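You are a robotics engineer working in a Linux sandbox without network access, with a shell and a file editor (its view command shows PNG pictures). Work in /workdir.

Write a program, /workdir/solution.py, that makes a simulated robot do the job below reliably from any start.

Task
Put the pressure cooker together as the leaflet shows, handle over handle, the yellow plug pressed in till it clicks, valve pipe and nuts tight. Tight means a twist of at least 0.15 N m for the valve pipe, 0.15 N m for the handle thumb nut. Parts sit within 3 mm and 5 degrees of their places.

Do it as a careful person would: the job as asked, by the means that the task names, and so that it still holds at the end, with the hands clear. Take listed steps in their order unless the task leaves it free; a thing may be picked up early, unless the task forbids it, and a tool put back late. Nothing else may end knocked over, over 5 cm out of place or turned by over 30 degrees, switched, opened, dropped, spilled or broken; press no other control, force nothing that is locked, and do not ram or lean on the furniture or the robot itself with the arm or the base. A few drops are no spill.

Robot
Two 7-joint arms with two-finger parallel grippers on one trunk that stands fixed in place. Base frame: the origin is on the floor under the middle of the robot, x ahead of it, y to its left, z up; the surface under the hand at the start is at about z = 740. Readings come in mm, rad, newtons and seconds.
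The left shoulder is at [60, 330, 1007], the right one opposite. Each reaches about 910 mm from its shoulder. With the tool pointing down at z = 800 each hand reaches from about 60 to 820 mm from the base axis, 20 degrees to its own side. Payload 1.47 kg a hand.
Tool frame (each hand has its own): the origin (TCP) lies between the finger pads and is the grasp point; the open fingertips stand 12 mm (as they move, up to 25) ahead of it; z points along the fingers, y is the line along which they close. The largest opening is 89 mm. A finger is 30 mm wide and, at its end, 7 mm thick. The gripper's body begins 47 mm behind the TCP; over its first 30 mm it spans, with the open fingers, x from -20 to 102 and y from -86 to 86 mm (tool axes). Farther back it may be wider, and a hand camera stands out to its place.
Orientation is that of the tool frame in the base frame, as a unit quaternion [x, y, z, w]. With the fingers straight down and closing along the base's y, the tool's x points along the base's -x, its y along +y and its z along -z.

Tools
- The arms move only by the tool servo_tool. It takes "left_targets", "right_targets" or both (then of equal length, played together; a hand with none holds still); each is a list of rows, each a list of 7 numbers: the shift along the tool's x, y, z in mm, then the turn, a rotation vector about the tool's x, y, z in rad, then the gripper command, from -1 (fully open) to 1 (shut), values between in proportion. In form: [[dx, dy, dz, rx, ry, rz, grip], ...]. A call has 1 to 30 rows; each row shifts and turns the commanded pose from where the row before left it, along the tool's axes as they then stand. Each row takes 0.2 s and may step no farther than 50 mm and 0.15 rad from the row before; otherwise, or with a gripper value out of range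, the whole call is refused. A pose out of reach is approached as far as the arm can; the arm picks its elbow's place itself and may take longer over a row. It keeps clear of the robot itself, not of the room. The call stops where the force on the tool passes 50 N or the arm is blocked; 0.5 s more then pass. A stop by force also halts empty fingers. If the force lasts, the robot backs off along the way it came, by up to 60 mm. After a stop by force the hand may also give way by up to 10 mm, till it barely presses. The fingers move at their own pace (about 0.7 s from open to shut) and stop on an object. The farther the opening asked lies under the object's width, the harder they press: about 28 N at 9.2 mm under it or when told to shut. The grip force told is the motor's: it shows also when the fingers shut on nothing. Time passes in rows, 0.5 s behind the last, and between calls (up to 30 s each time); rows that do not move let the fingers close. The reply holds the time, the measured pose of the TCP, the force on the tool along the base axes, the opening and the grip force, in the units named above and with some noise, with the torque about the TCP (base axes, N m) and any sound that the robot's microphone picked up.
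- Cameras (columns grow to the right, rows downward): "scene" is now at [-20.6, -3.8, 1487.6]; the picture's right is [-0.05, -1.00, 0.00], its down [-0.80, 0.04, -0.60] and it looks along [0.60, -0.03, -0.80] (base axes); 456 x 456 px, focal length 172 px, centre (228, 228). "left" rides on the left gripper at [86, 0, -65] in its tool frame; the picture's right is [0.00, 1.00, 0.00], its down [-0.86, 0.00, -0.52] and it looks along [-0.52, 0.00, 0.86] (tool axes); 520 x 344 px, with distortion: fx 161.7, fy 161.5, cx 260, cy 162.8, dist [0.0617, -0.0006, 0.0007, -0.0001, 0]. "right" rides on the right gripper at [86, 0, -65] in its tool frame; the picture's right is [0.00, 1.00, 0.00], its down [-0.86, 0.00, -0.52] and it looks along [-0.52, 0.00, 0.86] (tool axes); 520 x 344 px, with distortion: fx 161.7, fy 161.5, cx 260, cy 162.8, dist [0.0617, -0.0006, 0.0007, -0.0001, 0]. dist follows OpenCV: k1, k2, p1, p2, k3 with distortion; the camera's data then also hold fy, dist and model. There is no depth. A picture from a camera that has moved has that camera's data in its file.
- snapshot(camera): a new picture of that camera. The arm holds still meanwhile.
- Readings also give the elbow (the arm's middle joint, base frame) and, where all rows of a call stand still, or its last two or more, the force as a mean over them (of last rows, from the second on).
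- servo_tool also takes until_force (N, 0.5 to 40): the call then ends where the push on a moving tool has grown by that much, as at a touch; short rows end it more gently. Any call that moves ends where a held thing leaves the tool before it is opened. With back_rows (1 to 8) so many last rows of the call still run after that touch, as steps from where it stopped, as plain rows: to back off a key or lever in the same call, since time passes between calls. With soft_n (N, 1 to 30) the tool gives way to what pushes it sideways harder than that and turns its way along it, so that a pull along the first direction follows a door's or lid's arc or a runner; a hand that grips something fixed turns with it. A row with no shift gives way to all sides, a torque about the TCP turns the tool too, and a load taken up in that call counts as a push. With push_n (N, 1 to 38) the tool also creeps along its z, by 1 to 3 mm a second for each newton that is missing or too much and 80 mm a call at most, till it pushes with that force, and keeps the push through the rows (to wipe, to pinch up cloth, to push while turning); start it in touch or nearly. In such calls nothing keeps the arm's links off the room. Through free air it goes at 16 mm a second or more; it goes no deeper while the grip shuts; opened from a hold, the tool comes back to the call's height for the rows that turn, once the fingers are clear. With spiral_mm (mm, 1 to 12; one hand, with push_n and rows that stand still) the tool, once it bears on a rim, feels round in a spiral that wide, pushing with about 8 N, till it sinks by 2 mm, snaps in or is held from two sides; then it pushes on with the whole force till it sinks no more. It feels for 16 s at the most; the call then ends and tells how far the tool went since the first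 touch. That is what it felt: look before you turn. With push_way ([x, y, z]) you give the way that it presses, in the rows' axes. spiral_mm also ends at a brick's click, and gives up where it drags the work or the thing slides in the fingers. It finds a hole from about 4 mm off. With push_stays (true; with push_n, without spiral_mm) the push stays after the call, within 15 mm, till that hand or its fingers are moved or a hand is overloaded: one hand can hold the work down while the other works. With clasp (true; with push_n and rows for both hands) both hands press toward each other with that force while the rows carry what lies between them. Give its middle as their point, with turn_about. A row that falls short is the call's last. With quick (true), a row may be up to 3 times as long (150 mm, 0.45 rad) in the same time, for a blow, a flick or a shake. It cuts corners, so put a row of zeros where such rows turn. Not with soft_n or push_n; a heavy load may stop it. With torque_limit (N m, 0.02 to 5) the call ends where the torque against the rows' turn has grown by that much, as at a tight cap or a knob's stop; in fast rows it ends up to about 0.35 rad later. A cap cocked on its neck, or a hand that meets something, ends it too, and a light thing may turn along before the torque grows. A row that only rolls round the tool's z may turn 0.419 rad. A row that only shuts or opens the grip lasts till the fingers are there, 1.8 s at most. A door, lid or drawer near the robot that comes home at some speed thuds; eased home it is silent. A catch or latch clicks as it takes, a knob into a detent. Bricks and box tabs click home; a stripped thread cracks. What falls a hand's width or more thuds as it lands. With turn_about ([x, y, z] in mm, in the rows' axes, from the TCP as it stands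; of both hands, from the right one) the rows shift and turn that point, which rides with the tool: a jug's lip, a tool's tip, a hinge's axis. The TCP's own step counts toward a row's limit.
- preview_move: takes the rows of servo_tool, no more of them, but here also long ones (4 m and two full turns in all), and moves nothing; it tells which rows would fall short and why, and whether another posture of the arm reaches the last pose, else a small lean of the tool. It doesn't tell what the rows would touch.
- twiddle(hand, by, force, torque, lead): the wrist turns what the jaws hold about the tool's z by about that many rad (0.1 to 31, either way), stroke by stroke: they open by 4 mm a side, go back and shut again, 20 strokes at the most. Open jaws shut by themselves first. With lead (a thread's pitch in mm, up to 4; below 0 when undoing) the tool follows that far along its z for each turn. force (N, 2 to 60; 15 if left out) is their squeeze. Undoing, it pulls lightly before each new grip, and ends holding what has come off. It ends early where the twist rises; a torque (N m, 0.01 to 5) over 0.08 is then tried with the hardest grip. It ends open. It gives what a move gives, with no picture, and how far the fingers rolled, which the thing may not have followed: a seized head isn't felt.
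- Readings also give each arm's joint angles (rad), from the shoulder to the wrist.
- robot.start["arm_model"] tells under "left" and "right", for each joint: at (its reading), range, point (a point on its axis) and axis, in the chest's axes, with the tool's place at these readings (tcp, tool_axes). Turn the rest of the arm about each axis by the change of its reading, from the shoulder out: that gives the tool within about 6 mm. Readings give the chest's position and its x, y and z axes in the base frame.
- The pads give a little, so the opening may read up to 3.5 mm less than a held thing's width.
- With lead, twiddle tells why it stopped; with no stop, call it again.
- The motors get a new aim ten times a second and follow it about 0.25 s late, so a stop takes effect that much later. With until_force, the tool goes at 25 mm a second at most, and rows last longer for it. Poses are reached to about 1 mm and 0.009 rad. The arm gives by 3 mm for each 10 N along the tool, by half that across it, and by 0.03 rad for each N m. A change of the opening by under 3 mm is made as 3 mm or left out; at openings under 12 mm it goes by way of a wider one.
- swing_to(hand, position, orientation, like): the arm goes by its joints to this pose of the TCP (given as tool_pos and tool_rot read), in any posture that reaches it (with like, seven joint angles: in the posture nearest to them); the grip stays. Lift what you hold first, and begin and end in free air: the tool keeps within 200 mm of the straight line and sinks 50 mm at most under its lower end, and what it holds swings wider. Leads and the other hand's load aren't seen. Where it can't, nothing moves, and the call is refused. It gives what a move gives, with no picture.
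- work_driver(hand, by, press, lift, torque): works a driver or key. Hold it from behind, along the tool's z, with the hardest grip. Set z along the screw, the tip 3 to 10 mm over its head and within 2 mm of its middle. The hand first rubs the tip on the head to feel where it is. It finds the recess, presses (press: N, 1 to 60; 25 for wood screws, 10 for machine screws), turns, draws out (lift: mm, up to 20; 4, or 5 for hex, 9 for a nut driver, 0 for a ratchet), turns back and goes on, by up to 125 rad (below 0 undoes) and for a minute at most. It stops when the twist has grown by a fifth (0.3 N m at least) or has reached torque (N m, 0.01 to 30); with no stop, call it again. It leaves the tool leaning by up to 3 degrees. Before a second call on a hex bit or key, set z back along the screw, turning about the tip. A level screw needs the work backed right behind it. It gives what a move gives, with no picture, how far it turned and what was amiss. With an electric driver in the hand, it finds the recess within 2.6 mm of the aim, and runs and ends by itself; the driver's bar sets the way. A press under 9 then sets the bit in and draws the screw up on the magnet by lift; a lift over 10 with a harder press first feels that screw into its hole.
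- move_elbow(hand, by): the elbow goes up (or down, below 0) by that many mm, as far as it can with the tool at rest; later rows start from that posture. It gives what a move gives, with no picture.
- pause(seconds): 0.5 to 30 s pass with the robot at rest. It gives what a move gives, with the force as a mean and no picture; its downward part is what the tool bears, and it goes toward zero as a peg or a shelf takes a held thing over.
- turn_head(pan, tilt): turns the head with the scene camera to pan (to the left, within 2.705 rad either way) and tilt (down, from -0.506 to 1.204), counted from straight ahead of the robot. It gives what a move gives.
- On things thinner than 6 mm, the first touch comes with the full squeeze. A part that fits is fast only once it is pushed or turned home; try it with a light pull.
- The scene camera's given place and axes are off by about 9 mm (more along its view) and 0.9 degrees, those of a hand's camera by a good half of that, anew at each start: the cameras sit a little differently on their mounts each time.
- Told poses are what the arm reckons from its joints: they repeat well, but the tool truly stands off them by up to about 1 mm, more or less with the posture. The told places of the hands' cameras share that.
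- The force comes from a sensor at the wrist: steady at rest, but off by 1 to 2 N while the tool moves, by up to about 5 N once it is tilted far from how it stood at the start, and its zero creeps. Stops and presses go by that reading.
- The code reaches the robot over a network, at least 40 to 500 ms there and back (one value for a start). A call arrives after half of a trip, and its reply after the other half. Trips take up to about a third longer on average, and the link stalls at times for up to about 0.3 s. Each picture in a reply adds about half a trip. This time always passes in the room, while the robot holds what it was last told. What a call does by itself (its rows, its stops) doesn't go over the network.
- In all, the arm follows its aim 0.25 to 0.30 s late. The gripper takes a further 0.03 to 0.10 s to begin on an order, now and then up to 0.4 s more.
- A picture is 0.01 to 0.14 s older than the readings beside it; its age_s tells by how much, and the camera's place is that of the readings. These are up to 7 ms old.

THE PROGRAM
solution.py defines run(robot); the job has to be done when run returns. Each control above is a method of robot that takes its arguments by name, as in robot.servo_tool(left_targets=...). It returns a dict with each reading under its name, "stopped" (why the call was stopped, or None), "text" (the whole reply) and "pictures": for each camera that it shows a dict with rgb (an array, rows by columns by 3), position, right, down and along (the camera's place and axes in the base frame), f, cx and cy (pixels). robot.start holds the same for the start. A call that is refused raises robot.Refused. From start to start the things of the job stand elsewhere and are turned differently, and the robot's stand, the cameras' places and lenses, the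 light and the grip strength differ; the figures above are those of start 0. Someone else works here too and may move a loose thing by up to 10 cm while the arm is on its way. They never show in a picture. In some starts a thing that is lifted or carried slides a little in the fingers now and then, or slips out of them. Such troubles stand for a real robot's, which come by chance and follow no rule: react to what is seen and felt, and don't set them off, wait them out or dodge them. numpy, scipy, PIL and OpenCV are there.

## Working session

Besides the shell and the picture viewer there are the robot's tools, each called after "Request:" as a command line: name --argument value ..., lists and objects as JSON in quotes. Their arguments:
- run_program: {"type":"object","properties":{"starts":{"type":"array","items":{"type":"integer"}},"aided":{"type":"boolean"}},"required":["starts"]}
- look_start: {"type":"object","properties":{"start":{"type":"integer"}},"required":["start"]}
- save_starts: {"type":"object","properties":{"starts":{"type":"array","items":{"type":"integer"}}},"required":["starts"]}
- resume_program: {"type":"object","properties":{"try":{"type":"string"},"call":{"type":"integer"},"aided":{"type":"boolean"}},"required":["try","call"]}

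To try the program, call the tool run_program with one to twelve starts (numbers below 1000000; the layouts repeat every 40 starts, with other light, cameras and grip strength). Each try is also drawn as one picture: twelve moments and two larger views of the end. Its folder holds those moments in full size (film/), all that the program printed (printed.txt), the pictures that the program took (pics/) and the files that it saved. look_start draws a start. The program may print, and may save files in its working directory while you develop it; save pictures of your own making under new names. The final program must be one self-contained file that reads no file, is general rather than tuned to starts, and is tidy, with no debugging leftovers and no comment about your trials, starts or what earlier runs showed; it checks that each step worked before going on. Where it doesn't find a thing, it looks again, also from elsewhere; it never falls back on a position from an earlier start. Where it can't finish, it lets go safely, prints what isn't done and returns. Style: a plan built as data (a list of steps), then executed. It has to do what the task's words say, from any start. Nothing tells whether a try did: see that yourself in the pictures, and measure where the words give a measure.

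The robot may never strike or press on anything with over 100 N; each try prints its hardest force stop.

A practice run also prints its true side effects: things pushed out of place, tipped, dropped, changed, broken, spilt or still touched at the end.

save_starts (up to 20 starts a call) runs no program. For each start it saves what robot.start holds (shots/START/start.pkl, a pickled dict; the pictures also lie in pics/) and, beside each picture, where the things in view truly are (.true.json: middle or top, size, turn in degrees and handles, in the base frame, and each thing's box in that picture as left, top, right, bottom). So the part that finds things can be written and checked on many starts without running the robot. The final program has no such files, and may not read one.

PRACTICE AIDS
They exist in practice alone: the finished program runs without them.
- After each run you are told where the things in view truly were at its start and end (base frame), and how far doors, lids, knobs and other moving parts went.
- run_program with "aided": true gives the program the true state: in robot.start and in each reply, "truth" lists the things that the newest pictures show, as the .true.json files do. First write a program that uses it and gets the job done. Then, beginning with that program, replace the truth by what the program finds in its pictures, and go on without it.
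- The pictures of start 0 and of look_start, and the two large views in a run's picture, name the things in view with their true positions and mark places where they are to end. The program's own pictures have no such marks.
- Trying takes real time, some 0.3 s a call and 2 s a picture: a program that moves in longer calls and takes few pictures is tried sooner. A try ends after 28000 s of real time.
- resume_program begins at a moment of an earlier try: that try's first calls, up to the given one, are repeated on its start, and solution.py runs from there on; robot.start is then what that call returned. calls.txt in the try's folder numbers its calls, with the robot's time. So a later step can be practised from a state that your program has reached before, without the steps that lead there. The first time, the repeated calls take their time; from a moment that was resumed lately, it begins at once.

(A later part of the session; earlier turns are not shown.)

Request:
run_program --starts '[143,144,145,146,147,148,149,150,151,152,153,154]' --aided false

```text
start 143: the program ran to its end; ended at 1639 s after 874 calls; force stops 0; side effects: none; picture: runs/070_start143/film.png
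truly, at the start (base frame, mm): small pressure cooker pot middle [638.0, 143.0, 805.0], turned -104.0 degrees; lid gasket middle [713.0, -205.0, 756.0], turned -90.0 degrees; small pressure cooker lid middle [710.0, 501.0, 767.0], turned 173.0 degrees; valve washer middle [738.0, -170.0, 753.0], turned -90.0 degrees; valve weight middle [673.0, -205.0, 757.0], turned -90.0 degrees; lid handle middle [559.0, 519.0, 753.0], turned -97.0 degrees; safety plug middle [580.0, -186.0, 752.0], turned 139.0 degrees; valve pipe middle [733.0, -240.0, 759.0], turned -90.0 degrees; handle thumb nut middle [521.0, -146.0, 752.0], turned -27.0 degrees; handle thumb nut middle [548.0, -292.0, 752.0], turned -180.0 degrees; beige tray middle [663.0, -205.0, 746.0], turned -90.0 degrees
truly, at the end (base frame, mm): small pressure cooker pot middle [520.0, 83.0, 805.0], turned 118.0 degrees; small pressure cooker lid middle [540.0, 41.0, 876.0], turned 118.0 degrees; valve weight middle [551.0, 21.0, 919.0], turned -92.0 degrees; lid handle middle [477.0, 160.0, 879.0], turned 117.0 degrees; handle thumb nut middle [488.0, 140.0, 890.0], turned 112.0 degrees; handle thumb nut middle [507.0, 103.0, 890.0], turned 47.0 degrees; brown tray middle [683.0, 505.0, 746.0], turned -97.0 degrees; yellow t-shirt middle [762.0, -451.0, 762.0], its own corners (two of the hem, then the upper outer ends) [[711.0, -474.0, 743.0], [766.0, -445.0, 742.0], [794.0, -512.0, 741.0], [718.0, -336.0, 741.0]], the middle of its top edge [807.0, -415.0, 742.0], 22% lying open
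The plug is home, and its click was heard.
The valve pipe has taken a twist of 0.24 N m.
The nut has taken a twist of 0.22 N m.
The nut has taken a twist of 0.26 N m.
The pressure cooker is put together.

start 144: the program ran to its end; ended at 1526 s after 845 calls; force stops 0; side effects: none; picture: runs/070_start144/film.png
truly, at the start (base frame, mm): small pressure cooker pot middle [593.0, 19.0, 805.0], turned 35.0 degrees; lid gasket middle [665.0, -285.0, 756.0], turned -90.0 degrees; small pressure cooker lid middle [650.0, 381.0, 767.0], turned -173.0 degrees; valve washer middle [690.0, -250.0, 753.0], turned -90.0 degrees; valve weight middle [625.0, -285.0, 757.0], turned -90.0 degrees; lid handle middle [485.0, 325.0, 753.0], turned -82.0 degrees; safety plug middle [517.0, -244.0, 752.0], turned 8.0 degrees; valve pipe middle [685.0, -320.0, 759.0], turned -90.0 degrees; handle thumb nut middle [498.0, -184.0, 752.0], turned 63.0 degrees; handle thumb nut middle [508.0, -323.0, 752.0], turned -3.0 degrees; beige tray middle [615.0, -285.0, 746.0], turned -90.0 degrees; brown tray middle [624.0, 378.0, 746.0], turned -83.0 degrees
truly, at the end (base frame, mm): small pressure cooker pot middle [509.0, 44.0, 805.0], turned 115.0 degrees; small pressure cooker lid middle [530.0, 2.0, 876.0], turned 115.0 degrees; valve weight middle [541.0, -19.0, 919.0], turned -94.0 degrees; lid handle middle [472.0, 124.0, 879.0], turned 116.0 degrees; handle thumb nut middle [482.0, 104.0, 890.0], turned -157.0 degrees; handle thumb nut middle [500.0, 66.0, 890.0], turned 83.0 degrees; brown tray middle [624.0, 378.0, 746.0], turned -83.0 degrees; beige tray middle [615.0, -286.0, 746.0], turned -90.0 degrees; yellow t-shirt middle [712.0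, -551.0, 762.0], its own corners (two of the hem, then the upper outer ends) [[661.0, -574.0, 743.0], [716.0, -545.0, 742.0], [744.0, -612.0, 741.0], [668.0, -436.0, 741.0]], the middle of its top edge [757.0, -515.0, 742.0], 22% lying open
set the plug in its socket: the plug is no longer where it was seen
The plug is home, and its click was heard.
The valve pipe has taken a twist of 0.25 N m.
The nut has taken a twist of 0.23 N m.
The nut has taken a twist of 0.25 N m.
The pressure cooker is put together.

start 145: the program ran to its end; ended at 1703 s after 907 calls; force stops 0; side effects: none; picture: runs/070_start145/film.png
truly, at the start (base frame, mm): small pressure cooker pot middle [709.0, -35.0, 805.0], turned 179.0 degrees; lid gasket middle [715.0, -335.0, 756.0], turned -90.0 degrees; small pressure cooker lid middle [704.0, 299.0, 767.0], turned -160.0 degrees; valve washer middle [740.0, -300.0, 753.0], turned -90.0 degrees; valve weight middle [675.0, -335.0, 757.0], turned -90.0 degrees; lid handle middle [562.0, 247.0, 753.0], turned -70.0 degrees; safety plug middle [565.0, -335.0, 754.0], turned -90.0 degrees; valve pipe middle [735.0, -370.0, 759.0], turned -90.0 degrees; handle thumb nut middle [552.0, -248.0, 752.0], turned 24.0 degrees; handle thumb nut middle [594.0, -401.0, 752.0], turned -102.0 degrees
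truly, at the end (base frame, mm): small pressure cooker pot middle [509.0, 37.0, 805.0], turned 117.0 degrees; small pressure cooker lid middle [529.0, -6.0, 876.0], turned 116.0 degrees; valve washer middle [540.0, -26.0, 890.0], turned -95.0 degrees; valve weight middle [540.0, -26.0, 919.0], turned -100.0 degrees; lid handle middle [469.0, 115.0, 879.0], turned 117.0 degrees; valve pipe middle [540.0, -26.0, 907.0], turned -3.0 degrees; beige tray middle [665.0, -335.0, 746.0], turned -90.0 degrees; brown tray middle [679.0, 290.0, 746.0], turned -70.0 degrees
The plug is home, and its click was heard.
screw the valve pipe tight: the valve pipe is no longer where it was seen
The valve pipe has taken a twist of 0.25 N m.
The nut has taken a twist of 0.25 N m.
The nut has taken a twist of 0.23 N m.
The pressure cooker is put together.

start 146: the program ran to its end; ended at 1313 s after 845 calls; force stops 0; side effects: none; picture: runs/070_start146/film.png
truly, at the start (base frame, mm): small pressure cooker pot middle [704.0, -26.0, 805.0], turned -85.0 degrees; lid gasket middle [715.0, -335.0, 756.0], turned -90.0 degrees; small pressure cooker lid middle [696.0, 317.0, 767.0], turned -170.0 degrees; valve washer middle [740.0, -300.0, 753.0], turned -90.0 degrees; valve weight middle [675.0, -335.0, 757.0], turned -90.0 degrees; lid handle middle [547.0, 290.0, 753.0], turned -80.0 degrees; safety plug middle [548.0, -383.0, 752.0], turned 74.0 degrees; valve pipe middle [735.0, -370.0, 759.0], turned -90.0 degrees; handle thumb nut middle [517.0, -257.0, 752.0], turned 4.0 degrees; handle thumb nut middle [564.0, -425.0, 752.0], turned -99.0 degrees
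truly, at the end (base frame, mm): small pressure cooker pot middle [523.0, -15.0, 805.0], turned 115.0 degrees; small pressure cooker lid middle [542.0, -57.0, 876.0], turned 115.0 degrees; valve weight middle [552.0, -77.0, 919.0], turned -94.0 degrees; lid handle middle [486.0, 67.0, 879.0], turned 115.0 degrees; beige tray middle [665.0, -335.0, 746.0], turned -90.0 degrees; brown tray middle [670.0, 312.0, 746.0], turned -80.0 degrees
stand the pot within reach: the pot is no longer where it was seen
The plug is home, and its click was heard.
The valve pipe has taken a twist of 0.25 N m.
The nut has taken a twist of 0.22 N m.
The nut has taken a twist of 0.25 N m.
The pressure cooker is put together.

start 147: the program ran to its end; ended at 1527 s after 841 calls; force stops 0; side effects: none; picture: runs/070_start147/film.png
truly, at the start (base frame, mm): small pressure cooker pot middle [670.0, 100.0, 805.0], turned -156.0 degrees; lid gasket middle [665.0, -235.0, 756.0], turned -90.0 degrees; small pressure cooker lid middle [654.0, 411.0, 767.0], turned 177.0 degrees; valve washer middle [690.0, -200.0, 753.0], turned -90.0 degrees; valve weight middle [625.0, -235.0, 757.0], turned -90.0 degrees; lid handle middle [502.0, 418.0, 753.0], turned -93.0 degrees; safety plug middle [497.0, -316.0, 752.0], turned 113.0 degrees; valve pipe middle [685.0, -270.0, 759.0], turned -90.0 degrees; handle thumb nut middle [515.0, -92.0, 748.0], turned 46.0 degrees; handle thumb nut middle [521.0, -274.0, 752.0], turned 116.0 degrees
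truly, at the end (base frame, mm): small pressure cooker pot middle [508.0, 131.0, 805.0], turned 115.0 degrees; small pressure cooker lid middle [529.0, 86.0, 876.0], turned 115.0 degrees; valve washer middle [538.0, 66.0, 890.0], turned -97.0 degrees; valve weight middle [539.0, 65.0, 919.0], turned -95.0 degrees; lid handle middle [472.0, 209.0, 879.0], turned 114.0 degrees; valve pipe middle [539.0, 65.0, 907.0], turned 47.0 degrees; brown tray middle [627.0, 412.0, 746.0], turned -93.0 degrees; yellow t-shirt middle [712.0, -501.0, 762.0], its own corners (two of the hem, then the upper outer ends) [[661.0, -524.0, 743.0], [716.0, -495.0, 742.0], [744.0, -562.0, 741.0], [668.0, -386.0, 741.0]], the middle of its top edge [757.0, -465.0, 742.0], 22% lying open; beige tray middle [615.0, -235.0, 746.0], turned -90.0 degrees
The plug is home, and its click was heard.
The valve pipe has taken a twist of 0.28 N m.
The nut has taken a twist of 0.21 N m.
The nut has taken a twist of 0.21 N m.
The pressure cooker is put together.

start 148: the program ran to its end; ended at 1666 s after 989 calls; force stops 0; side effects: none; picture: runs/070_start148/film.png
truly, at the start (base frame, mm): small pressure cooker pot middle [686.0, 9.0, 805.0], turned -11.0 degrees; lid gasket middle [714.0, -291.0, 756.0], turned -92.0 degrees; small pressure cooker lid middle [700.0, 353.0, 767.0], turned -177.0 degrees; valve weight middle [674.0, -290.0, 757.0], turned -92.0 degrees; lid handle middle [548.0, 344.0, 753.0], turned -87.0 degrees; safety plug middle [564.0, -286.0, 754.0], turned -92.0 degrees; valve pipe middle [733.0, -327.0, 759.0], turned -92.0 degrees; handle thumb nut middle [584.0, -228.0, 752.0], turned -140.0 degrees; handle thumb nut middle [557.0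, -346.0, 752.0], turned -92.0 degrees
truly, at the end (base frame, mm): small pressure cooker pot middle [526.0, 47.0, 805.0], turned 108.0 degrees; small pressure cooker lid middle [541.0, 0.0, 876.0], turned 109.0 degrees; valve washer middle [549.0, -22.0, 890.0], turned -103.0 degrees; valve weight middle [549.0, -22.0, 919.0], turned -103.0 degrees; lid handle middle [499.0, 129.0, 879.0], turned 108.0 degrees; valve pipe middle [549.0, -22.0, 907.0], turned 29.0 degrees; handle thumb nut middle [505.0, 107.0, 890.0], turned -43.0 degrees; handle thumb nut middle [519.0, 67.0, 890.0], turned -43.0 degrees; brown tray middle [673.0, 351.0, 746.0], turned -87.0 degrees; beige tray middle [664.0, -290.0, 746.0], turned -92.0 degrees
lay the gasket on the pot: the right arm did not get through: stopped in row 3 (right hand): the held thing left the tool; the commanded pose is now the measured one
set the plug in its socket: the plug is no longer where it was seen
The plug is home, and its click was heard.
The valve pipe has taken a twist of 0.25 N m.
The nut has taken a twist of 0.24 N m.
The nut has taken a twist of 0.03 N m.
The nut has taken a twist of 0.23 N m.
The pressure cooker is put together.

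start 149: the program ran to its end; ended at 1377 s after 810 calls; force stops 0; side effects: none; picture: runs/070_start149/film.png
truly, at the start (base frame, mm): small pressure cooker pot middle [732.0, 27.0, 805.0], turned -94.0 degrees; lid gasket middle [715.0, -285.0, 756.0], turned -90.0 degrees; small pressure cooker lid middle [695.0, 388.0, 767.0], turned 163.0 degrees; valve washer middle [740.0, -250.0, 753.0], turned -90.0 degrees; valve weight middle [675.0, -285.0, 757.0], turned -90.0 degrees; lid handle middle [550.0, 432.0, 753.0], turned -107.0 degrees; safety plug middle [576.0, -239.0, 752.0], turned -145.0 degrees; valve pipe middle [735.0, -320.0, 759.0], turned -90.0 degrees; handle thumb nut middle [509.0, -149.0, 748.0], turned 33.0 degrees; handle thumb nut middle [579.0, -367.0, 752.0], turned 5.0 degrees; beige tray middle [665.0, -285.0, 746.0], turned -90.0 degrees
truly, at the end (base frame, mm): small pressure cooker pot middle [526.0, 74.0, 805.0], turned 115.0 degrees; small pressure cooker lid middle [546.0, 32.0, 876.0], turned 116.0 degrees; valve washer middle [556.0, 11.0, 890.0], turned -96.0 degrees; valve weight middle [556.0, 11.0, 919.0], turned -91.0 degrees; lid handle middle [488.0, 154.0, 879.0], turned 115.0 degrees; handle thumb nut middle [516.0, 96.0, 890.0], turned -123.0 degrees; handle thumb nut middle [497.0, 134.0, 890.0], turned 141.0 degrees; brown tray middle [670.0, 396.0, 746.0], turned -107.0 degrees; beige tray middle [665.0, -285.0, 746.0], turned -90.0 degrees
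The plug is home, and its click was heard.
The valve pipe has taken a twist of 0.24 N m.
The nut has taken a twist of 0.22 N m.
The nut has taken a twist of 0.27 N m.
The pressure cooker is put together.

start 150: the program ran to its end; ended at 1595 s after 852 calls; force stops 0; side effects: none; picture: runs/070_start150/film.png
truly, at the start (base frame, mm): small pressure cooker pot middle [635.0, 83.0, 805.0], turned -94.0 degrees; lid gasket middle [665.0, -235.0, 756.0], turned -90.0 degrees; small pressure cooker lid middle [632.0, 429.0, 767.0], turned -4.0 degrees; valve washer middle [690.0, -200.0, 753.0], turned -90.0 degrees; valve weight middle [625.0, -235.0, 757.0], turned -90.0 degrees; lid handle middle [469.0, 421.0, 753.0], turned -91.0 degrees; safety plug middle [523.0, -208.0, 752.0], turned -84.0 degrees; valve pipe middle [685.0, -270.0, 759.0], turned -90.0 degrees; handle thumb nut middle [473.0, -51.0, 748.0], turned 139.0 degrees; handle thumb nut middle [516.0, -244.0, 752.0], turned 101.0 degrees; yellow t-shirt middle [712.0, -501.0, 762.0], its own corners (two of the hem, then the upper outer ends) [[661.0, -524.0, 743.0], [716.0, -495.0, 742.0], [744.0, -562.0, 741.0], [668.0, -386.0, 741.0]], the middle of its top edge [757.0, -465.0, 742.0], 22% lying open; brown tray middle [594.0, 420.0, 746.0], turned -91.0 degrees
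truly, at the end (base frame, mm): small pressure cooker pot middle [501.0, 147.0, 805.0], turned 112.0 degrees; small pressure cooker lid middle [517.0, 103.0, 876.0], turned 112.0 degrees; valve washer middle [526.0, 82.0, 890.0], turned -99.0 degrees; valve weight middle [526.0, 82.0, 919.0], turned -97.0 degrees; lid handle middle [467.0, 229.0, 879.0], turned 111.0 degrees; brown tray middle [594.0, 420.0, 746.0], turned -91.0 degrees; yellow t-shirt middle [712.0, -501.0, 762.0], its own corners (two of the hem, then the upper outer ends) [[661.0, -524.0, 743.0], [716.0, -495.0, 742.0], [744.0, -562.0, 741.0], [668.0, -386.0, 741.0]], the middle of its top edge [757.0, -465.0, 742.0], 22% lying open; beige tray middle [615.0, -235.0, 746.0], turned -90.0 degrees
The plug is home, and its click was heard.
The valve pipe has taken a twist of 0.25 N m.
The nut has taken a twist of 0.22 N m.
The nut has taken a twist of 0.26 N m.
The pressure cooker is put together.

start 151: the program ran to its end; ended at 1439 s after 867 calls; force stops 0; side effects: none; picture: runs/070_start151/film.png
truly, at the start (base frame, mm): small pressure cooker pot middle [721.0, -4.0, 805.0], turned -175.0 degrees; lid gasket middle [715.0, -335.0, 756.0], turned -90.0 degrees; small pressure cooker lid middle [718.0, 298.0, 767.0], turned -39.0 degrees; valve washer middle [740.0, -300.0, 753.0], turned -90.0 degrees; valve weight middle [675.0, -335.0, 757.0], turned -90.0 degrees; lid handle middle [545.0, 349.0, 753.0], turned -106.0 degrees; safety plug middle [543.0, -431.0, 752.0], turned -72.0 degrees; valve pipe middle [735.0, -370.0, 759.0], turned -90.0 degrees; handle thumb nut middle [517.0, -165.0, 748.0], turned 132.0 degrees; handle thumb nut middle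 [586.0, -323.0, 752.0], turned 1.0 degrees
truly, at the end (base frame, mm): small pressure cooker pot middle [537.0, 79.0, 805.0], turned 113.0 degrees; small pressure cooker lid middle [553.0, 36.0, 876.0], turned 113.0 degrees; valve washer middle [562.0, 14.0, 890.0], turned -100.0 degrees; valve weight middle [561.0, 14.0, 919.0], turned -98.0 degrees; lid handle middle [501.0, 162.0, 879.0], turned 113.0 degrees; safety plug middle [581.0, -32.0, 884.0], turned -141.0 degrees; valve pipe middle [562.0, 14.0, 907.0], turned 39.0 degrees; handle thumb nut middle [526.0, 101.0, 890.0], turned -69.0 degrees; handle thumb nut middle [510.0, 140.0, 890.0], turned 62.0 degrees; beige tray middle [665.0, -335.0, 746.0], turned -90.0 degrees; brown tray middle [666.0, 315.0, 746.0], turned -106.0 degrees
The plug is home, and its click was heard.
The valve pipe has taken a twist of 0.28 N m.
The nut has taken a twist of 0.22 N m.
screw the outer thumb nut tight: the right arm fell short
The nut has taken a twist of 0.27 N m.
The pressure cooker is put together.

start 152: the program ran to its end; ended at 1385 s after 875 calls; force stops 0; side effects: none; picture: runs/070_start152/film.png
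truly, at the start (base frame, mm): small pressure cooker pot middle [622.0, -53.0, 805.0], turned -3.0 degrees; lid gasket middle [665.0, -335.0, 756.0], turned -90.0 degrees; small pressure cooker lid middle [653.0, 365.0, 767.0], turned 109.0 degrees; valve washer middle [690.0, -300.0, 753.0], turned -90.0 degrees; valve weight middle [625.0, -335.0, 757.0], turned -90.0 degrees; lid handle middle [469.0, 356.0, 753.0], turned -90.0 degrees; safety plug middle [517.0, -289.0, 752.0], turned 8.0 degrees; valve pipe middle [685.0, -370.0, 759.0], turned -90.0 degrees; handle thumb nut middle [509.0, -184.0, 748.0], turned -2.0 degrees; handle thumb nut middle [521.0, -329.0, 752.0], turned 119.0 degrees; beige tray middle [615.0, -335.0, 746.0], turned -90.0 degrees
truly, at the end (base frame, mm): small pressure cooker pot middle [444.0, -7.0, 805.0], turned 107.0 degrees; lid gasket middle [464.0, -74.0, 861.0], turned -101.0 degrees; small pressure cooker lid middle [512.0, 82.0, 777.0], turned -160.0 degrees; valve weight middle [625.0, -335.0, 757.0], turned -90.0 degrees; lid handle middle [469.0, 356.0, 753.0], turned -90.0 degrees; handle thumb nut middle [509.0, -184.0, 748.0], turned -2.0 degrees; handle thumb nut middle [521.0, -329.0, 752.0], turned 119.0 degrees; brown tray middle [600.0, 341.0, 746.0], turned -91.0 degrees; beige tray middle [615.0, -335.0, 746.0], turned -90.0 degrees; yellow t-shirt middle [711.0, -601.0, 762.0], its own corners (two of the hem, then the upper outer ends) [[661.0, -624.0, 743.0], [716.0, -595.0, 742.0], [744.0, -662.0, 741.0], [668.0, -486.0, 741.0]], the middle of its top edge [757.0, -565.0, 742.0], 22% lying open
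The plug is home, and its click was heard.
The valve pipe has taken a twist of 0.27 N m.
turn the lid back over the pot's handle: the lid was not found
turn the lid back over the pot's handle: the lid was not found
turn the lid back over the pot's handle: the lid was not found
turn the lid back over the pot's handle: the lid was not found
turn the lid back over the pot's handle: the lid was not found
turn the lid back over the pot's handle: the lid was not found
Not done: turn the lid back over the pot's handle; put the weight on; put the lid handle on; screw the inner thumb nut tight; screw the outer thumb nut tight; see that the weight is still on; see that handle stands over handle

start 153: the program ran to its end; ended at 1476 s after 895 calls; force stops 0; side effects: none; picture: runs/070_start153/film.png
truly, at the start (base frame, mm): small pressure cooker pot middle [692.0, 44.0, 805.0], turned 149.0 degrees; lid gasket middle [664.0, -275.0, 756.0], turned -78.0 degrees; small pressure cooker lid middle [662.0, 379.0, 767.0], turned 179.0 degrees; valve washer middle [681.0, -236.0, 753.0], turned -78.0 degrees; valve weight middle [625.0, -283.0, 757.0], turned -78.0 degrees; lid handle middle [510.0, 382.0, 753.0], turned -91.0 degrees; safety plug middle [517.0, -306.0, 754.0], turned -78.0 degrees; valve pipe middle [734.0, -165.0, 755.0], turned 27.0 degrees; handle thumb nut middle [500.0, -155.0, 748.0], turned -160.0 degrees; handle thumb nut middle [539.0, -402.0, 752.0], turned -105.0 degrees; brown tray middle [635.0, 380.0, 746.0], turned -91.0 degrees
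truly, at the end (base frame, mm): small pressure cooker pot middle [506.0, 72.0, 805.0], turned 119.0 degrees; small pressure cooker lid middle [529.0, 29.0, 876.0], turned 119.0 degrees; valve washer middle [541.0, 8.0, 890.0], turned -99.0 degrees; valve weight middle [540.0, 8.0, 919.0], turned -81.0 degrees; lid handle middle [463.0, 147.0, 879.0], turned 118.0 degrees; brown tray middle [635.0, 380.0, 746.0], turned -91.0 degrees; beige tray middle [615.0, -286.0, 746.0], turned -78.0 degrees; yellow t-shirt middle [712.0, -551.0, 762.0], its own corners (two of the hem, then the upper outer ends) [[661.0, -574.0, 743.0], [716.0, -545.0, 742.0], [744.0, -612.0, 741.0], [668.0, -436.0, 741.0]], the middle of its top edge [757.0, -515.0, 742.0], 22% lying open
The plug is home, and its click was heard.
The valve pipe has taken a twist of 0.26 N m.
put the lid handle on: the handle is no longer where it was seen
The nut has taken a twist of 0.22 N m.
The nut has taken a twist of 0.23 N m.
The pressure cooker is put together.

start 154: the program ran to its end; ended at 1549 s after 900 calls; force stops 0; side effects: none; picture: runs/070_start154/film.png
truly, at the start (base frame, mm): small pressure cooker pot middle [661.0, 98.0, 805.0], turned 167.0 degrees; lid gasket middle [715.0, -235.0, 756.0], turned -90.0 degrees; small pressure cooker lid middle [658.0, 406.0, 767.0], turned -87.0 degrees; valve washer middle [740.0, -200.0, 753.0], turned -90.0 degrees; valve weight middle [675.0, -235.0, 757.0], turned -90.0 degrees; lid handle middle [513.0, 426.0, 753.0], turned -88.0 degrees; safety plug middle [558.0, -312.0, 752.0], turned -120.0 degrees; valve pipe middle [735.0, -270.0, 759.0], turned -90.0 degrees; handle thumb nut middle [545.0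, -67.0, 748.0], turned -170.0 degrees; handle thumb nut middle [575.0, -272.0, 752.0], turned 105.0 degrees
truly, at the end (base frame, mm): small pressure cooker pot middle [528.0, 134.0, 805.0], turned 116.0 degrees; small pressure cooker lid middle [547.0, 89.0, 876.0], turned 116.0 degrees; valve washer middle [557.0, 69.0, 890.0], turned -95.0 degrees; valve weight middle [557.0, 69.0, 919.0], turned -103.0 degrees; lid handle middle [488.0, 212.0, 879.0], turned 115.0 degrees; brown tray middle [638.0, 431.0, 746.0], turned -88.0 degrees; beige tray middle [665.0, -235.0, 746.0], turned -90.0 degrees; yellow t-shirt middle [762.0, -501.0, 762.0], its own corners (two of the hem, then the upper outer ends) [[711.0, -524.0, 743.0], [766.0, -495.0, 742.0], [794.0, -562.0, 741.0], [718.0, -386.0, 741.0]], the middle of its top edge [807.0, -465.0, 742.0], 22% lying open
The plug is home, and its click was heard.
The valve pipe has taken a twist of 0.23 N m.
The nut has taken a twist of 0.27 N m.
The nut has taken a twist of 0.26 N m.
The pressure cooker is put together.
```

```bash
cd /workdir; ls runs | tail -15; ls runs/070_start152 runs/070_start152/film; cat runs/070_start152/printed.txt; wc -l runs/070_start152/calls.txt; ls runs/070_start152/pics | tr '\n' ' '
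```

```text
068_start20
068_start87
069_start20
070_start143
070_start144
070_start145
070_start146
070_start147
070_start148
070_start149
070_start150
070_start151
070_start152
070_start153
070_start154
runs/070_start152:
calls.txt
film
film.png
pics
printed.txt
solution.py

runs/070_start152/film:
00_0s.png
01_42s.png
02_100s.png
03_149s.png
04_212s.png
05_328s.png
06_453s.png
07_701s.png
08_820s.png
09_963s.png
10_1198s.png
11_1385s.png
The plug is home, and its click was heard.
The valve pipe has taken a twist of 0.27 N m.
turn the lid back over the pot's handle: the lid was not found
turn the lid back over the pot's handle: the lid was not found
turn the lid back over the pot's handle: the lid was not found
turn the lid back over the pot's handle: the lid was not found
turn the lid back over the pot's handle: the lid was not found
turn the lid back over the pot's handle: the lid was not found
Not done: turn the lid back over the pot's handle; put the weight on; put the lid handle on; screw the inner thumb nut tight; screw the outer thumb nut tight; see that the weight is still on; see that handle stands over handle
875 runs/070_start152/calls.txt
000_left.json 000_left.png 000_right.json 000_right.png 000_scene.json 000_scene.png 004_left.json 004_left.png 008_right.json 008_right.png 013_right.json 013_right.png 018_right.json 018_right.png 022_right.json 022_right.png 025_right.json 025_right.png 029_right.json 029_right.png 032_right.json 032_right.png 036_right.json 036_right.png 042_right.json 042_right.png 056_right.json 056_right.png 059_right.json 059_right.png 064_right.json 064_right.png 068_right.json 068_right.png 072_right.json 072_right.png 078_right.json 078_right.png 087_right.json 087_right.png 098_right.json 098_right.png 101_right.json 101_right.png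 105_right.json 105_right.png 108_right.json 108_right.png 113_left.json 113_left.png 117_left.json 117_left.png 120_left.json 120_left.png 123_left.json 123_left.png 127_left.json 127_left.png 130_left.json 130_left.png 133_right.json 133_right.png 138_right.json 138_right.png 143_left.json 143_left.png 147_left.json 147_left.png 153_left.json 153_left.png 162_left.json 162_left.png 173_right.json 173_right.png 177_right.json 177_right.png 181_right.json 181_right.png 185_right.json 185_right.png 190_right.json 190_right.png 197_right.json 197_right.png 203_right.json 203_right.png 218_right.json 218_right.png 223_right.json 223_right.png 228_right.json 228_right.png 242_right.json 242_right.png 266_right.json 266_right.png 270_right.json 270_right.png 285_right.json 285_right.png 289_right.json 289_right.png 293_right.json 293_right.png 298_right.json 298_right.png 312_right.json 312_right.png 321_right.json 321_right.png 324_right.json 324_right.png 328_right.json 328_right.png 331_right.json 331_right.png 336_right.json 336_right.png 349_right.json 349_right.png 365_right.json 365_right.png 393_right.json 393_right.png 417_right.json 417_right.png 438_right.json 438_right.png 449_left.json 449_left.png 452_left.json 452_left.png 455_left.json 455_left.png 459_right.json 459_right.png 465_right.json 465_right.png 475_right.json 475_right.png 478_right.json 478_right.png 482_left.json 482_left.png 485_right.json 485_right.png 490_right.json 490_right.png 493_right.json 493_right.png 496_right.json 496_right.png 500_left.json 500_left.png 503_right.json 503_right.png 507_right.json 507_right.png 511_right.json 511_right.png 514_right.json 514_right.png 518_left.json 518_left.png 521_right.json 521_right.png 525_right.json 525_right.png 528_right.json 528_right.png 531_right.json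 531_right.png 536_left.json 536_left.png 542_left.json 542_left.png 545_left.json 545_left.png 549_right.json 549_right.png 552_right.json 552_right.png 557_left.json 557_left.png 560_right.json 560_right.png 564_right.json 564_right.png 567_right.json 567_right.png 570_right.json 570_right.png 574_left.json 574_left.png 577_right.json 577_right.png 581_right.json 581_right.png 585_right.json 585_right.png 588_right.json 588_right.png 592_left.json 592_left.png 595_right.json 595_right.png 599_right.json 599_right.png 602_right.json 602_right.png 605_right.json 605_right.png 609_left.json 609_left.png 613_left.json 613_left.png 616_left.json 616_left.png 619_left.json 619_left.png 622_right.json 622_right.png 626_right.json 626_right.png 629_right.json 629_right.png 632_right.json 632_right.png 636_left.json 636_left.png 640_right.json 640_right.png 644_right.json 644_right.png 650_right.json 650_right.png 653_right.json 653_right.png 657_left.json 657_left.png 660_right.json 660_right.png 664_right.json 664_right.png 667_right.json 667_right.png 670_right.json 670_right.png 675_left.json 675_left.png 678_right.json 678_right.png 682_right.json 682_right.png 685_right.json 685_right.png 688_right.json 688_right.png 692_left.json 692_left.png 695_left.json 695_left.png 698_left.json 698_left.png 702_left.json 702_left.png 705_right.json 705_right.png 709_right.json 709_right.png 712_right.json 712_right.png 715_right.json 715_right.png 719_left.json 719_left.png 722_right.json 722_right.png 726_right.json 726_right.png 729_right.json 729_right.png 732_right.json 732_right.png 736_left.json 736_left.png 740_right.json 740_right.png 744_right.json 744_right.png 747_right.json 747_right.png 750_right.json 750_right.png 754_left.json 754_left.png 757_right.json 757_right.png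 764_right.json 764_right.png 767_right.json 767_right.png 770_right.json 770_right.png 774_left.json 774_left.png 778_left.json 778_left.png 781_left.json 781_left.png 784_left.json 784_left.png 787_right.json 787_right.png 791_right.json 791_right.png 794_right.json 794_right.png 797_right.json 797_right.png 804_left.json 804_left.png 807_right.json 807_right.png 811_right.json 811_right.png 815_right.json 815_right.png 818_right.json 818_right.png 822_left.json 822_left.png 825_right.json 825_right.png 829_right.json 829_right.png 832_right.json 832_right.png 835_right.json 835_right.png 839_left.json 839_left.png 842_right.json 842_right.png 846_right.json 846_right.png 849_right.json 849_right.png 852_right.json 852_right.png 856_left.json 856_left.png 860_left.json 860_left.png 863_left.json 863_left.png 866_left.json 866_left.png 869_right.json 869_right.png 873_right.json 873_right.png 879_right.json 879_right.png 882_right.json 882_right.png 886_left.json 886_left.png 889_right.json 889_right.png 893_right.json 893_right.png 896_right.json 896_right.png 899_right.json 899_right.png 904_left.json 904_left.png 907_right.json 907_right.png 911_right.json 911_right.png 914_right.json 914_right.png 917_right.json 917_right.png 921_left.json 921_left.png 924_right.json 924_right.png 928_right.json 928_right.png 931_right.json 931_right.png 934_right.json 934_right.png 
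```

View /workdir/runs/070_start152/film.png

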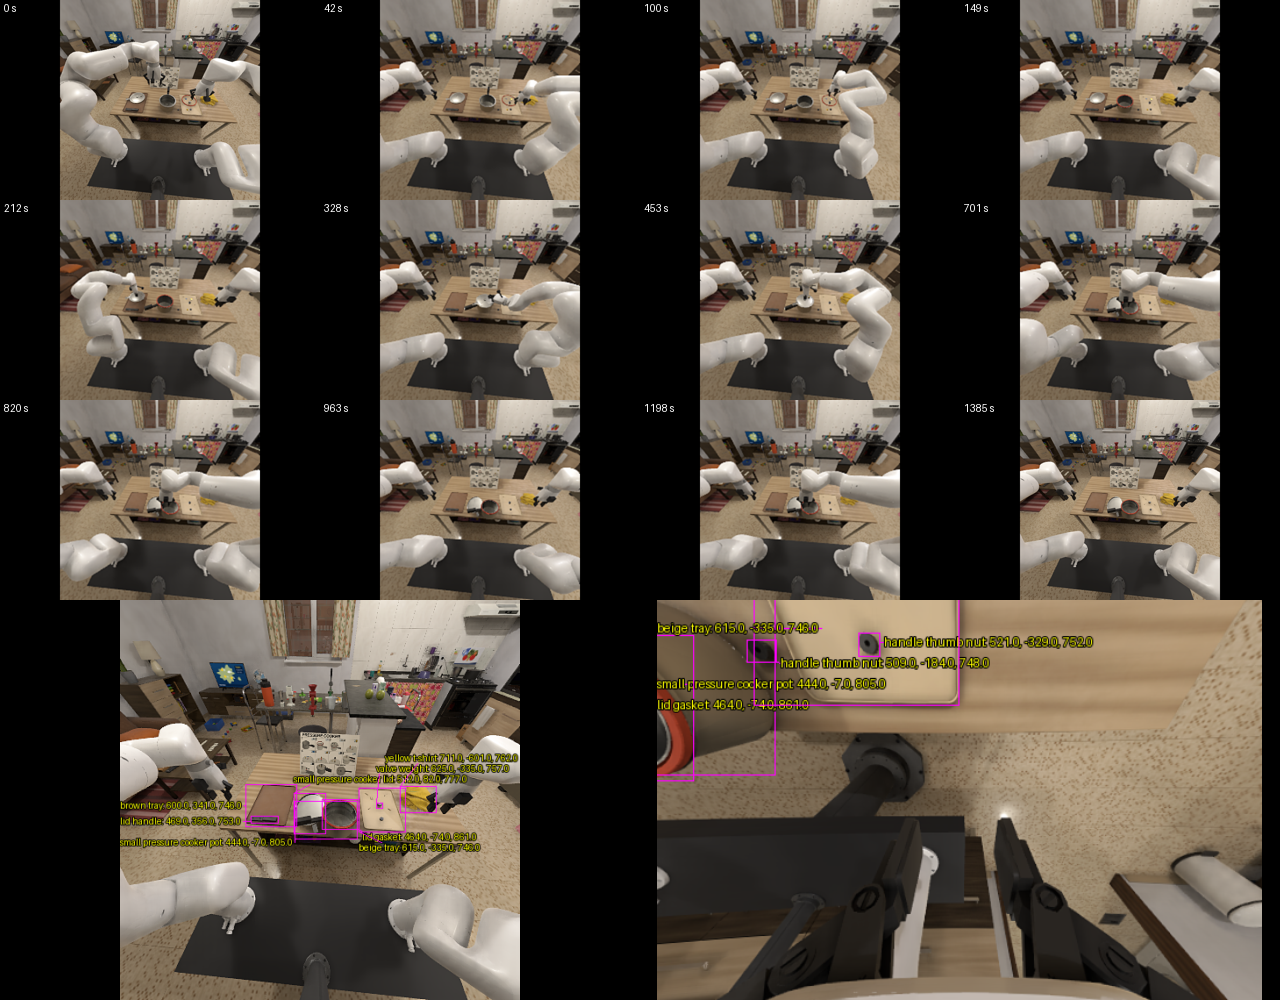

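```bash
cd /workdir; sed -n 385,445p runs/070_start152/calls.txt | cut -c1-230
```

```text
385 570.6 s servo_tool
386 571.4 s servo_tool
387 572.4 s servo_tool
388 573.6 s servo_tool
389 574.8 s servo_tool
390 578.8 s servo_tool
391 579.6 s servo_tool
392 582.4 s servo_tool
393 583.5 s pause
394 583.5 s snapshot
395 585.0 s servo_tool
396 586.4 s servo_tool
397 587.2 s servo_tool
398 590.2 s servo_tool
399 591.5 s servo_tool
400 592.5 s servo_tool
401 596.3 s servo_tool
402 600.3 s servo_tool
403 601.3 s pause
404 601.6 s snapshot
405 609.0 s servo_tool
406 610.1 s pause
407 610.1 s snapshot
408 614.0 s servo_tool
409 615.0 s pause
410 615.1 s snapshot
411 622.4 s servo_tool
412 626.0 s servo_tool
413 627.0 s pause
414 627.1 s snapshot
415 629.8 s servo_tool
416 633.0 s servo_tool
417 633.8 s servo_tool
418 634.8 s pause
419 634.9 s snapshot
420 636.9 s servo_tool
421 637.7 s servo_tool
422 638.7 s servo_tool
423 639.9 s servo_tool
424 641.3 s servo_tool
425 642.5 s servo_tool
426 643.5 s servo_tool
427 646.7 s servo_tool
428 647.8 s pause
429 647.9 s snapshot
430 649.2 s servo_tool
431 650.2 s pause
432 650.3 s snapshot
433 654.4 s servo_tool
434 657.2 s servo_tool
435 658.2 s pause
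436 658.3 s snapshot
437 660.9 s servo_tool
438 662.0 s pause
439 662.0 s snapshot
440 664.7 s servo_tool
441 667.9 s servo_tool
442 668.9 s pause
443 669.0 s snapshot
444 674.4 s servo_tool
445 675.4 s pause
```

```bash
cd /workdir; grep -n "def \|^class " src/p_steps.py; sed -n "/def tighten/,/def fit_weight/p" src/p_steps.py | head -220
```

```text
25:class Job(Hands):
28:    def __init__(self, robot):
33:    def get_bearings(self):
43:    def pot_merit(self, goal):
55:    def stand_pot(self):
71:    def lay_gasket(self):
93:    def gauge_left(self):
98:    def pick_lid(self, arm, lid, goal):
103:    def note_lid_left(self):
114:    def set_lid(self):
127:    def lid_is_askew(self):
136:    def mend_lid(self):
154:    def recover(self):
162:    def find_pot_handle(self, arm):
174:    def line_up(self, within=rad(2.5)):
186:    def sight(self, arm, seat):
200:    def bears(self, seat):
207:    def mount(self, seat):
214:    def place(self, seat, roll=None):
221:        def merit(pose):
235:    def put_on(self, seat):
243:    def feel_top(self, arm, pose, kind):
253:    def press_home(self, seat):
265:    def hold_handles(self, x, z, lean, opening):
277:    def leave_handles(self):
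283:    def screw_grip(self, seat, p, yaw=None):
289:    def take_hold(self, seat, grip):
299:    def stroke(self, seat, push):
307:    def run_down(self, seat, push):
321:    def wring(self, seat, grip):
333:    def tighten(self, seat, hold):
351:    def screw_on(self, seat, push, hold):
370:    def is_upturned(self, handle):
380:    def turn_over(self, handle):
392:        def merit(home):
404:    def right_handle(self):
413:    def set_handle(self):
430:    def clear_hands(self):
    def tighten(self, seat, hold):
        """Wring the part while the left hand holds the cooker. Tells whether the wrist feels it tight."""
        arm, twist = self.arms["right"], 0
        pose = self.sight(arm, seat)
        if wrap(pose.yaw - HANDLE_WAY) > rad(13):  # farther round than the left wrist rolls
            self.line_up(rad(6))
            pose = self.sight(arm, seat)
        grip = self.screw_grip(seat, pose.p, pose.yaw + 0.25)
        self.travel(arm, grip.shifted(Z * 35))
        self.hold_handles(*hold)
        for _ in range(3):
            if twist <= TIGHT:
                twist = self.wring(seat, grip)
        print(f"The {seat.kind.name} has taken a twist of {twist:.2f} N m.")
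        self.leave_handles()
        arm.move(arm.aim.shifted(Z * 35))
        return twist > TIGHT

    def screw_on(self, seat, push, hold):
        """Set the part on its thread, turn it down and tighten it."""
        kind = seat.kind
        if seat not in self.begun:
            arm = self.place(seat, -STROKE / 2)
            if arm.side == "right" and arm.tool.R[2, 2] < -0.99:
                self.stroke(seat, push)
            self.let_go(arm, kind.width + 9)
        else:
            self.line_up(rad(6))
        if not any(self.run_down(seat, push) and self.tighten(seat, hold) for _ in range(8)):
            raise Trouble(f"the {kind.name} did not get tight")
        arm = self.arms["right"]
        proud = self.feel_top(arm, self.sight(arm, seat), kind)
        self.let_go(arm, 40)
        if abs(proud) > 2.5:
            raise Trouble(f"the {kind.name} is not down on its seat")
        self.mount(seat)

    def is_upturned(self, handle):
        """Feel for the step between the handle's tab and its bar, which its underside lacks."""
        arm, heights = self.nearest_arm(handle.middle), []
        for x in (138, 164):
            heights.append(self.feel_top(arm, handle.pose @ Pose(X * x), HANDLE))
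            arm.move(arm.aim.shifted(Z * 18))
        if heights[1] < -5:
            raise Trouble("the handle is no longer where it was seen")
        return heights[1] - heights[0] < 2.5

    def turn_over(self, handle):
        """Pass the upturned handle from hand to hand, and lay it on the other tray the right way up."""
        giver = self.nearest_arm(handle.middle)
        taker = self.other_arm(giver)
        grips = [Grip(handle.pose @ tips_at(vec(x, 0, z), pointing_down(yaw), 27), 46, 27)
                 for x, z, yaw in product((185, 210), (4, 9.8), (0, np.pi))]
        grip = self.grip_for(giver, handle, grips, Pose())
        held = tips_at(vec(122, 0, 2), handle.pose.R.T @ grip.pose.R, 27).inverse()
        tray = self.one(TRAYS[taker.side == "left"]).pose
        homes = [tray @ upright((x, y, TRAY_FLOOR), yaw) @ Pose(-X * 158)
                 for x, y, yaw in product(range(-100, 101, 25), range(-75, 76, 25), degrees(0, 270, 90))]

        def merit(home):
            room = [separation(HANDLE.solids, home, other.solids, other.pose) / 2
                    for other in self.all_of(*TRAYS, RESTS, *SMALL)]
            return min(*room, 2 * self.fitness(taker, home @ held.inverse(), grip.opening))

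        home = best(homes, merit, "there is no room to lay the handle down")
        handle.pose = handle.pose @ Pose(Z * HANDLE.height, turn(X * np.pi))
        self.pick(giver, handle, grip)
        self.hand_over(held)
        handle.pose = home
        self.lay_down(home)

    def right_handle(self):
        """Find the handle, and see that it lies the right way up."""
        for _ in range(3):
            handle = self.find(HANDLE)
            if not self.is_upturned(handle):
                return handle
            self.turn_over(handle)
        raise Trouble("the handle does not lie the right way up")

    def set_handle(self):
        """Lower the lid handle over the two studs."""
        if not self.bears(HANDLE_SEAT):
            arm = self.nearest_arm(self.right_handle().middle)
            pose = self.sight(arm, HANDLE_SEAT)
            handle = self.find(HANDLE)
            grips = [Grip(handle.pose @ tips_at(vec(x, 0, z), pointing_down(yaw), 27.5), 46, 27.5)
                     for x, z in ((122, 2), (145, 2), (168, 2), (168, 9.8)) for yaw in (0, np.pi)]
            self.pick(arm, handle, self.grip_for(arm, handle, grips, pose.shifted(Z * 20) @ handle.pose.inverse()))
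            self.carry(pose.shifted(Z * 42), self.one(LID))
            self.begun.add(HANDLE_SEAT)
            self.insert(pose, HANDLE_SEAT)
            self.let_go(arm, 46)
            if not self.bears(HANDLE_SEAT):
                raise Trouble("the handle is not on its seat")
        self.mount(HANDLE_SEAT)

    def clear_hands(self):
        for arm in self.arms.values():
            self.park(arm)
```

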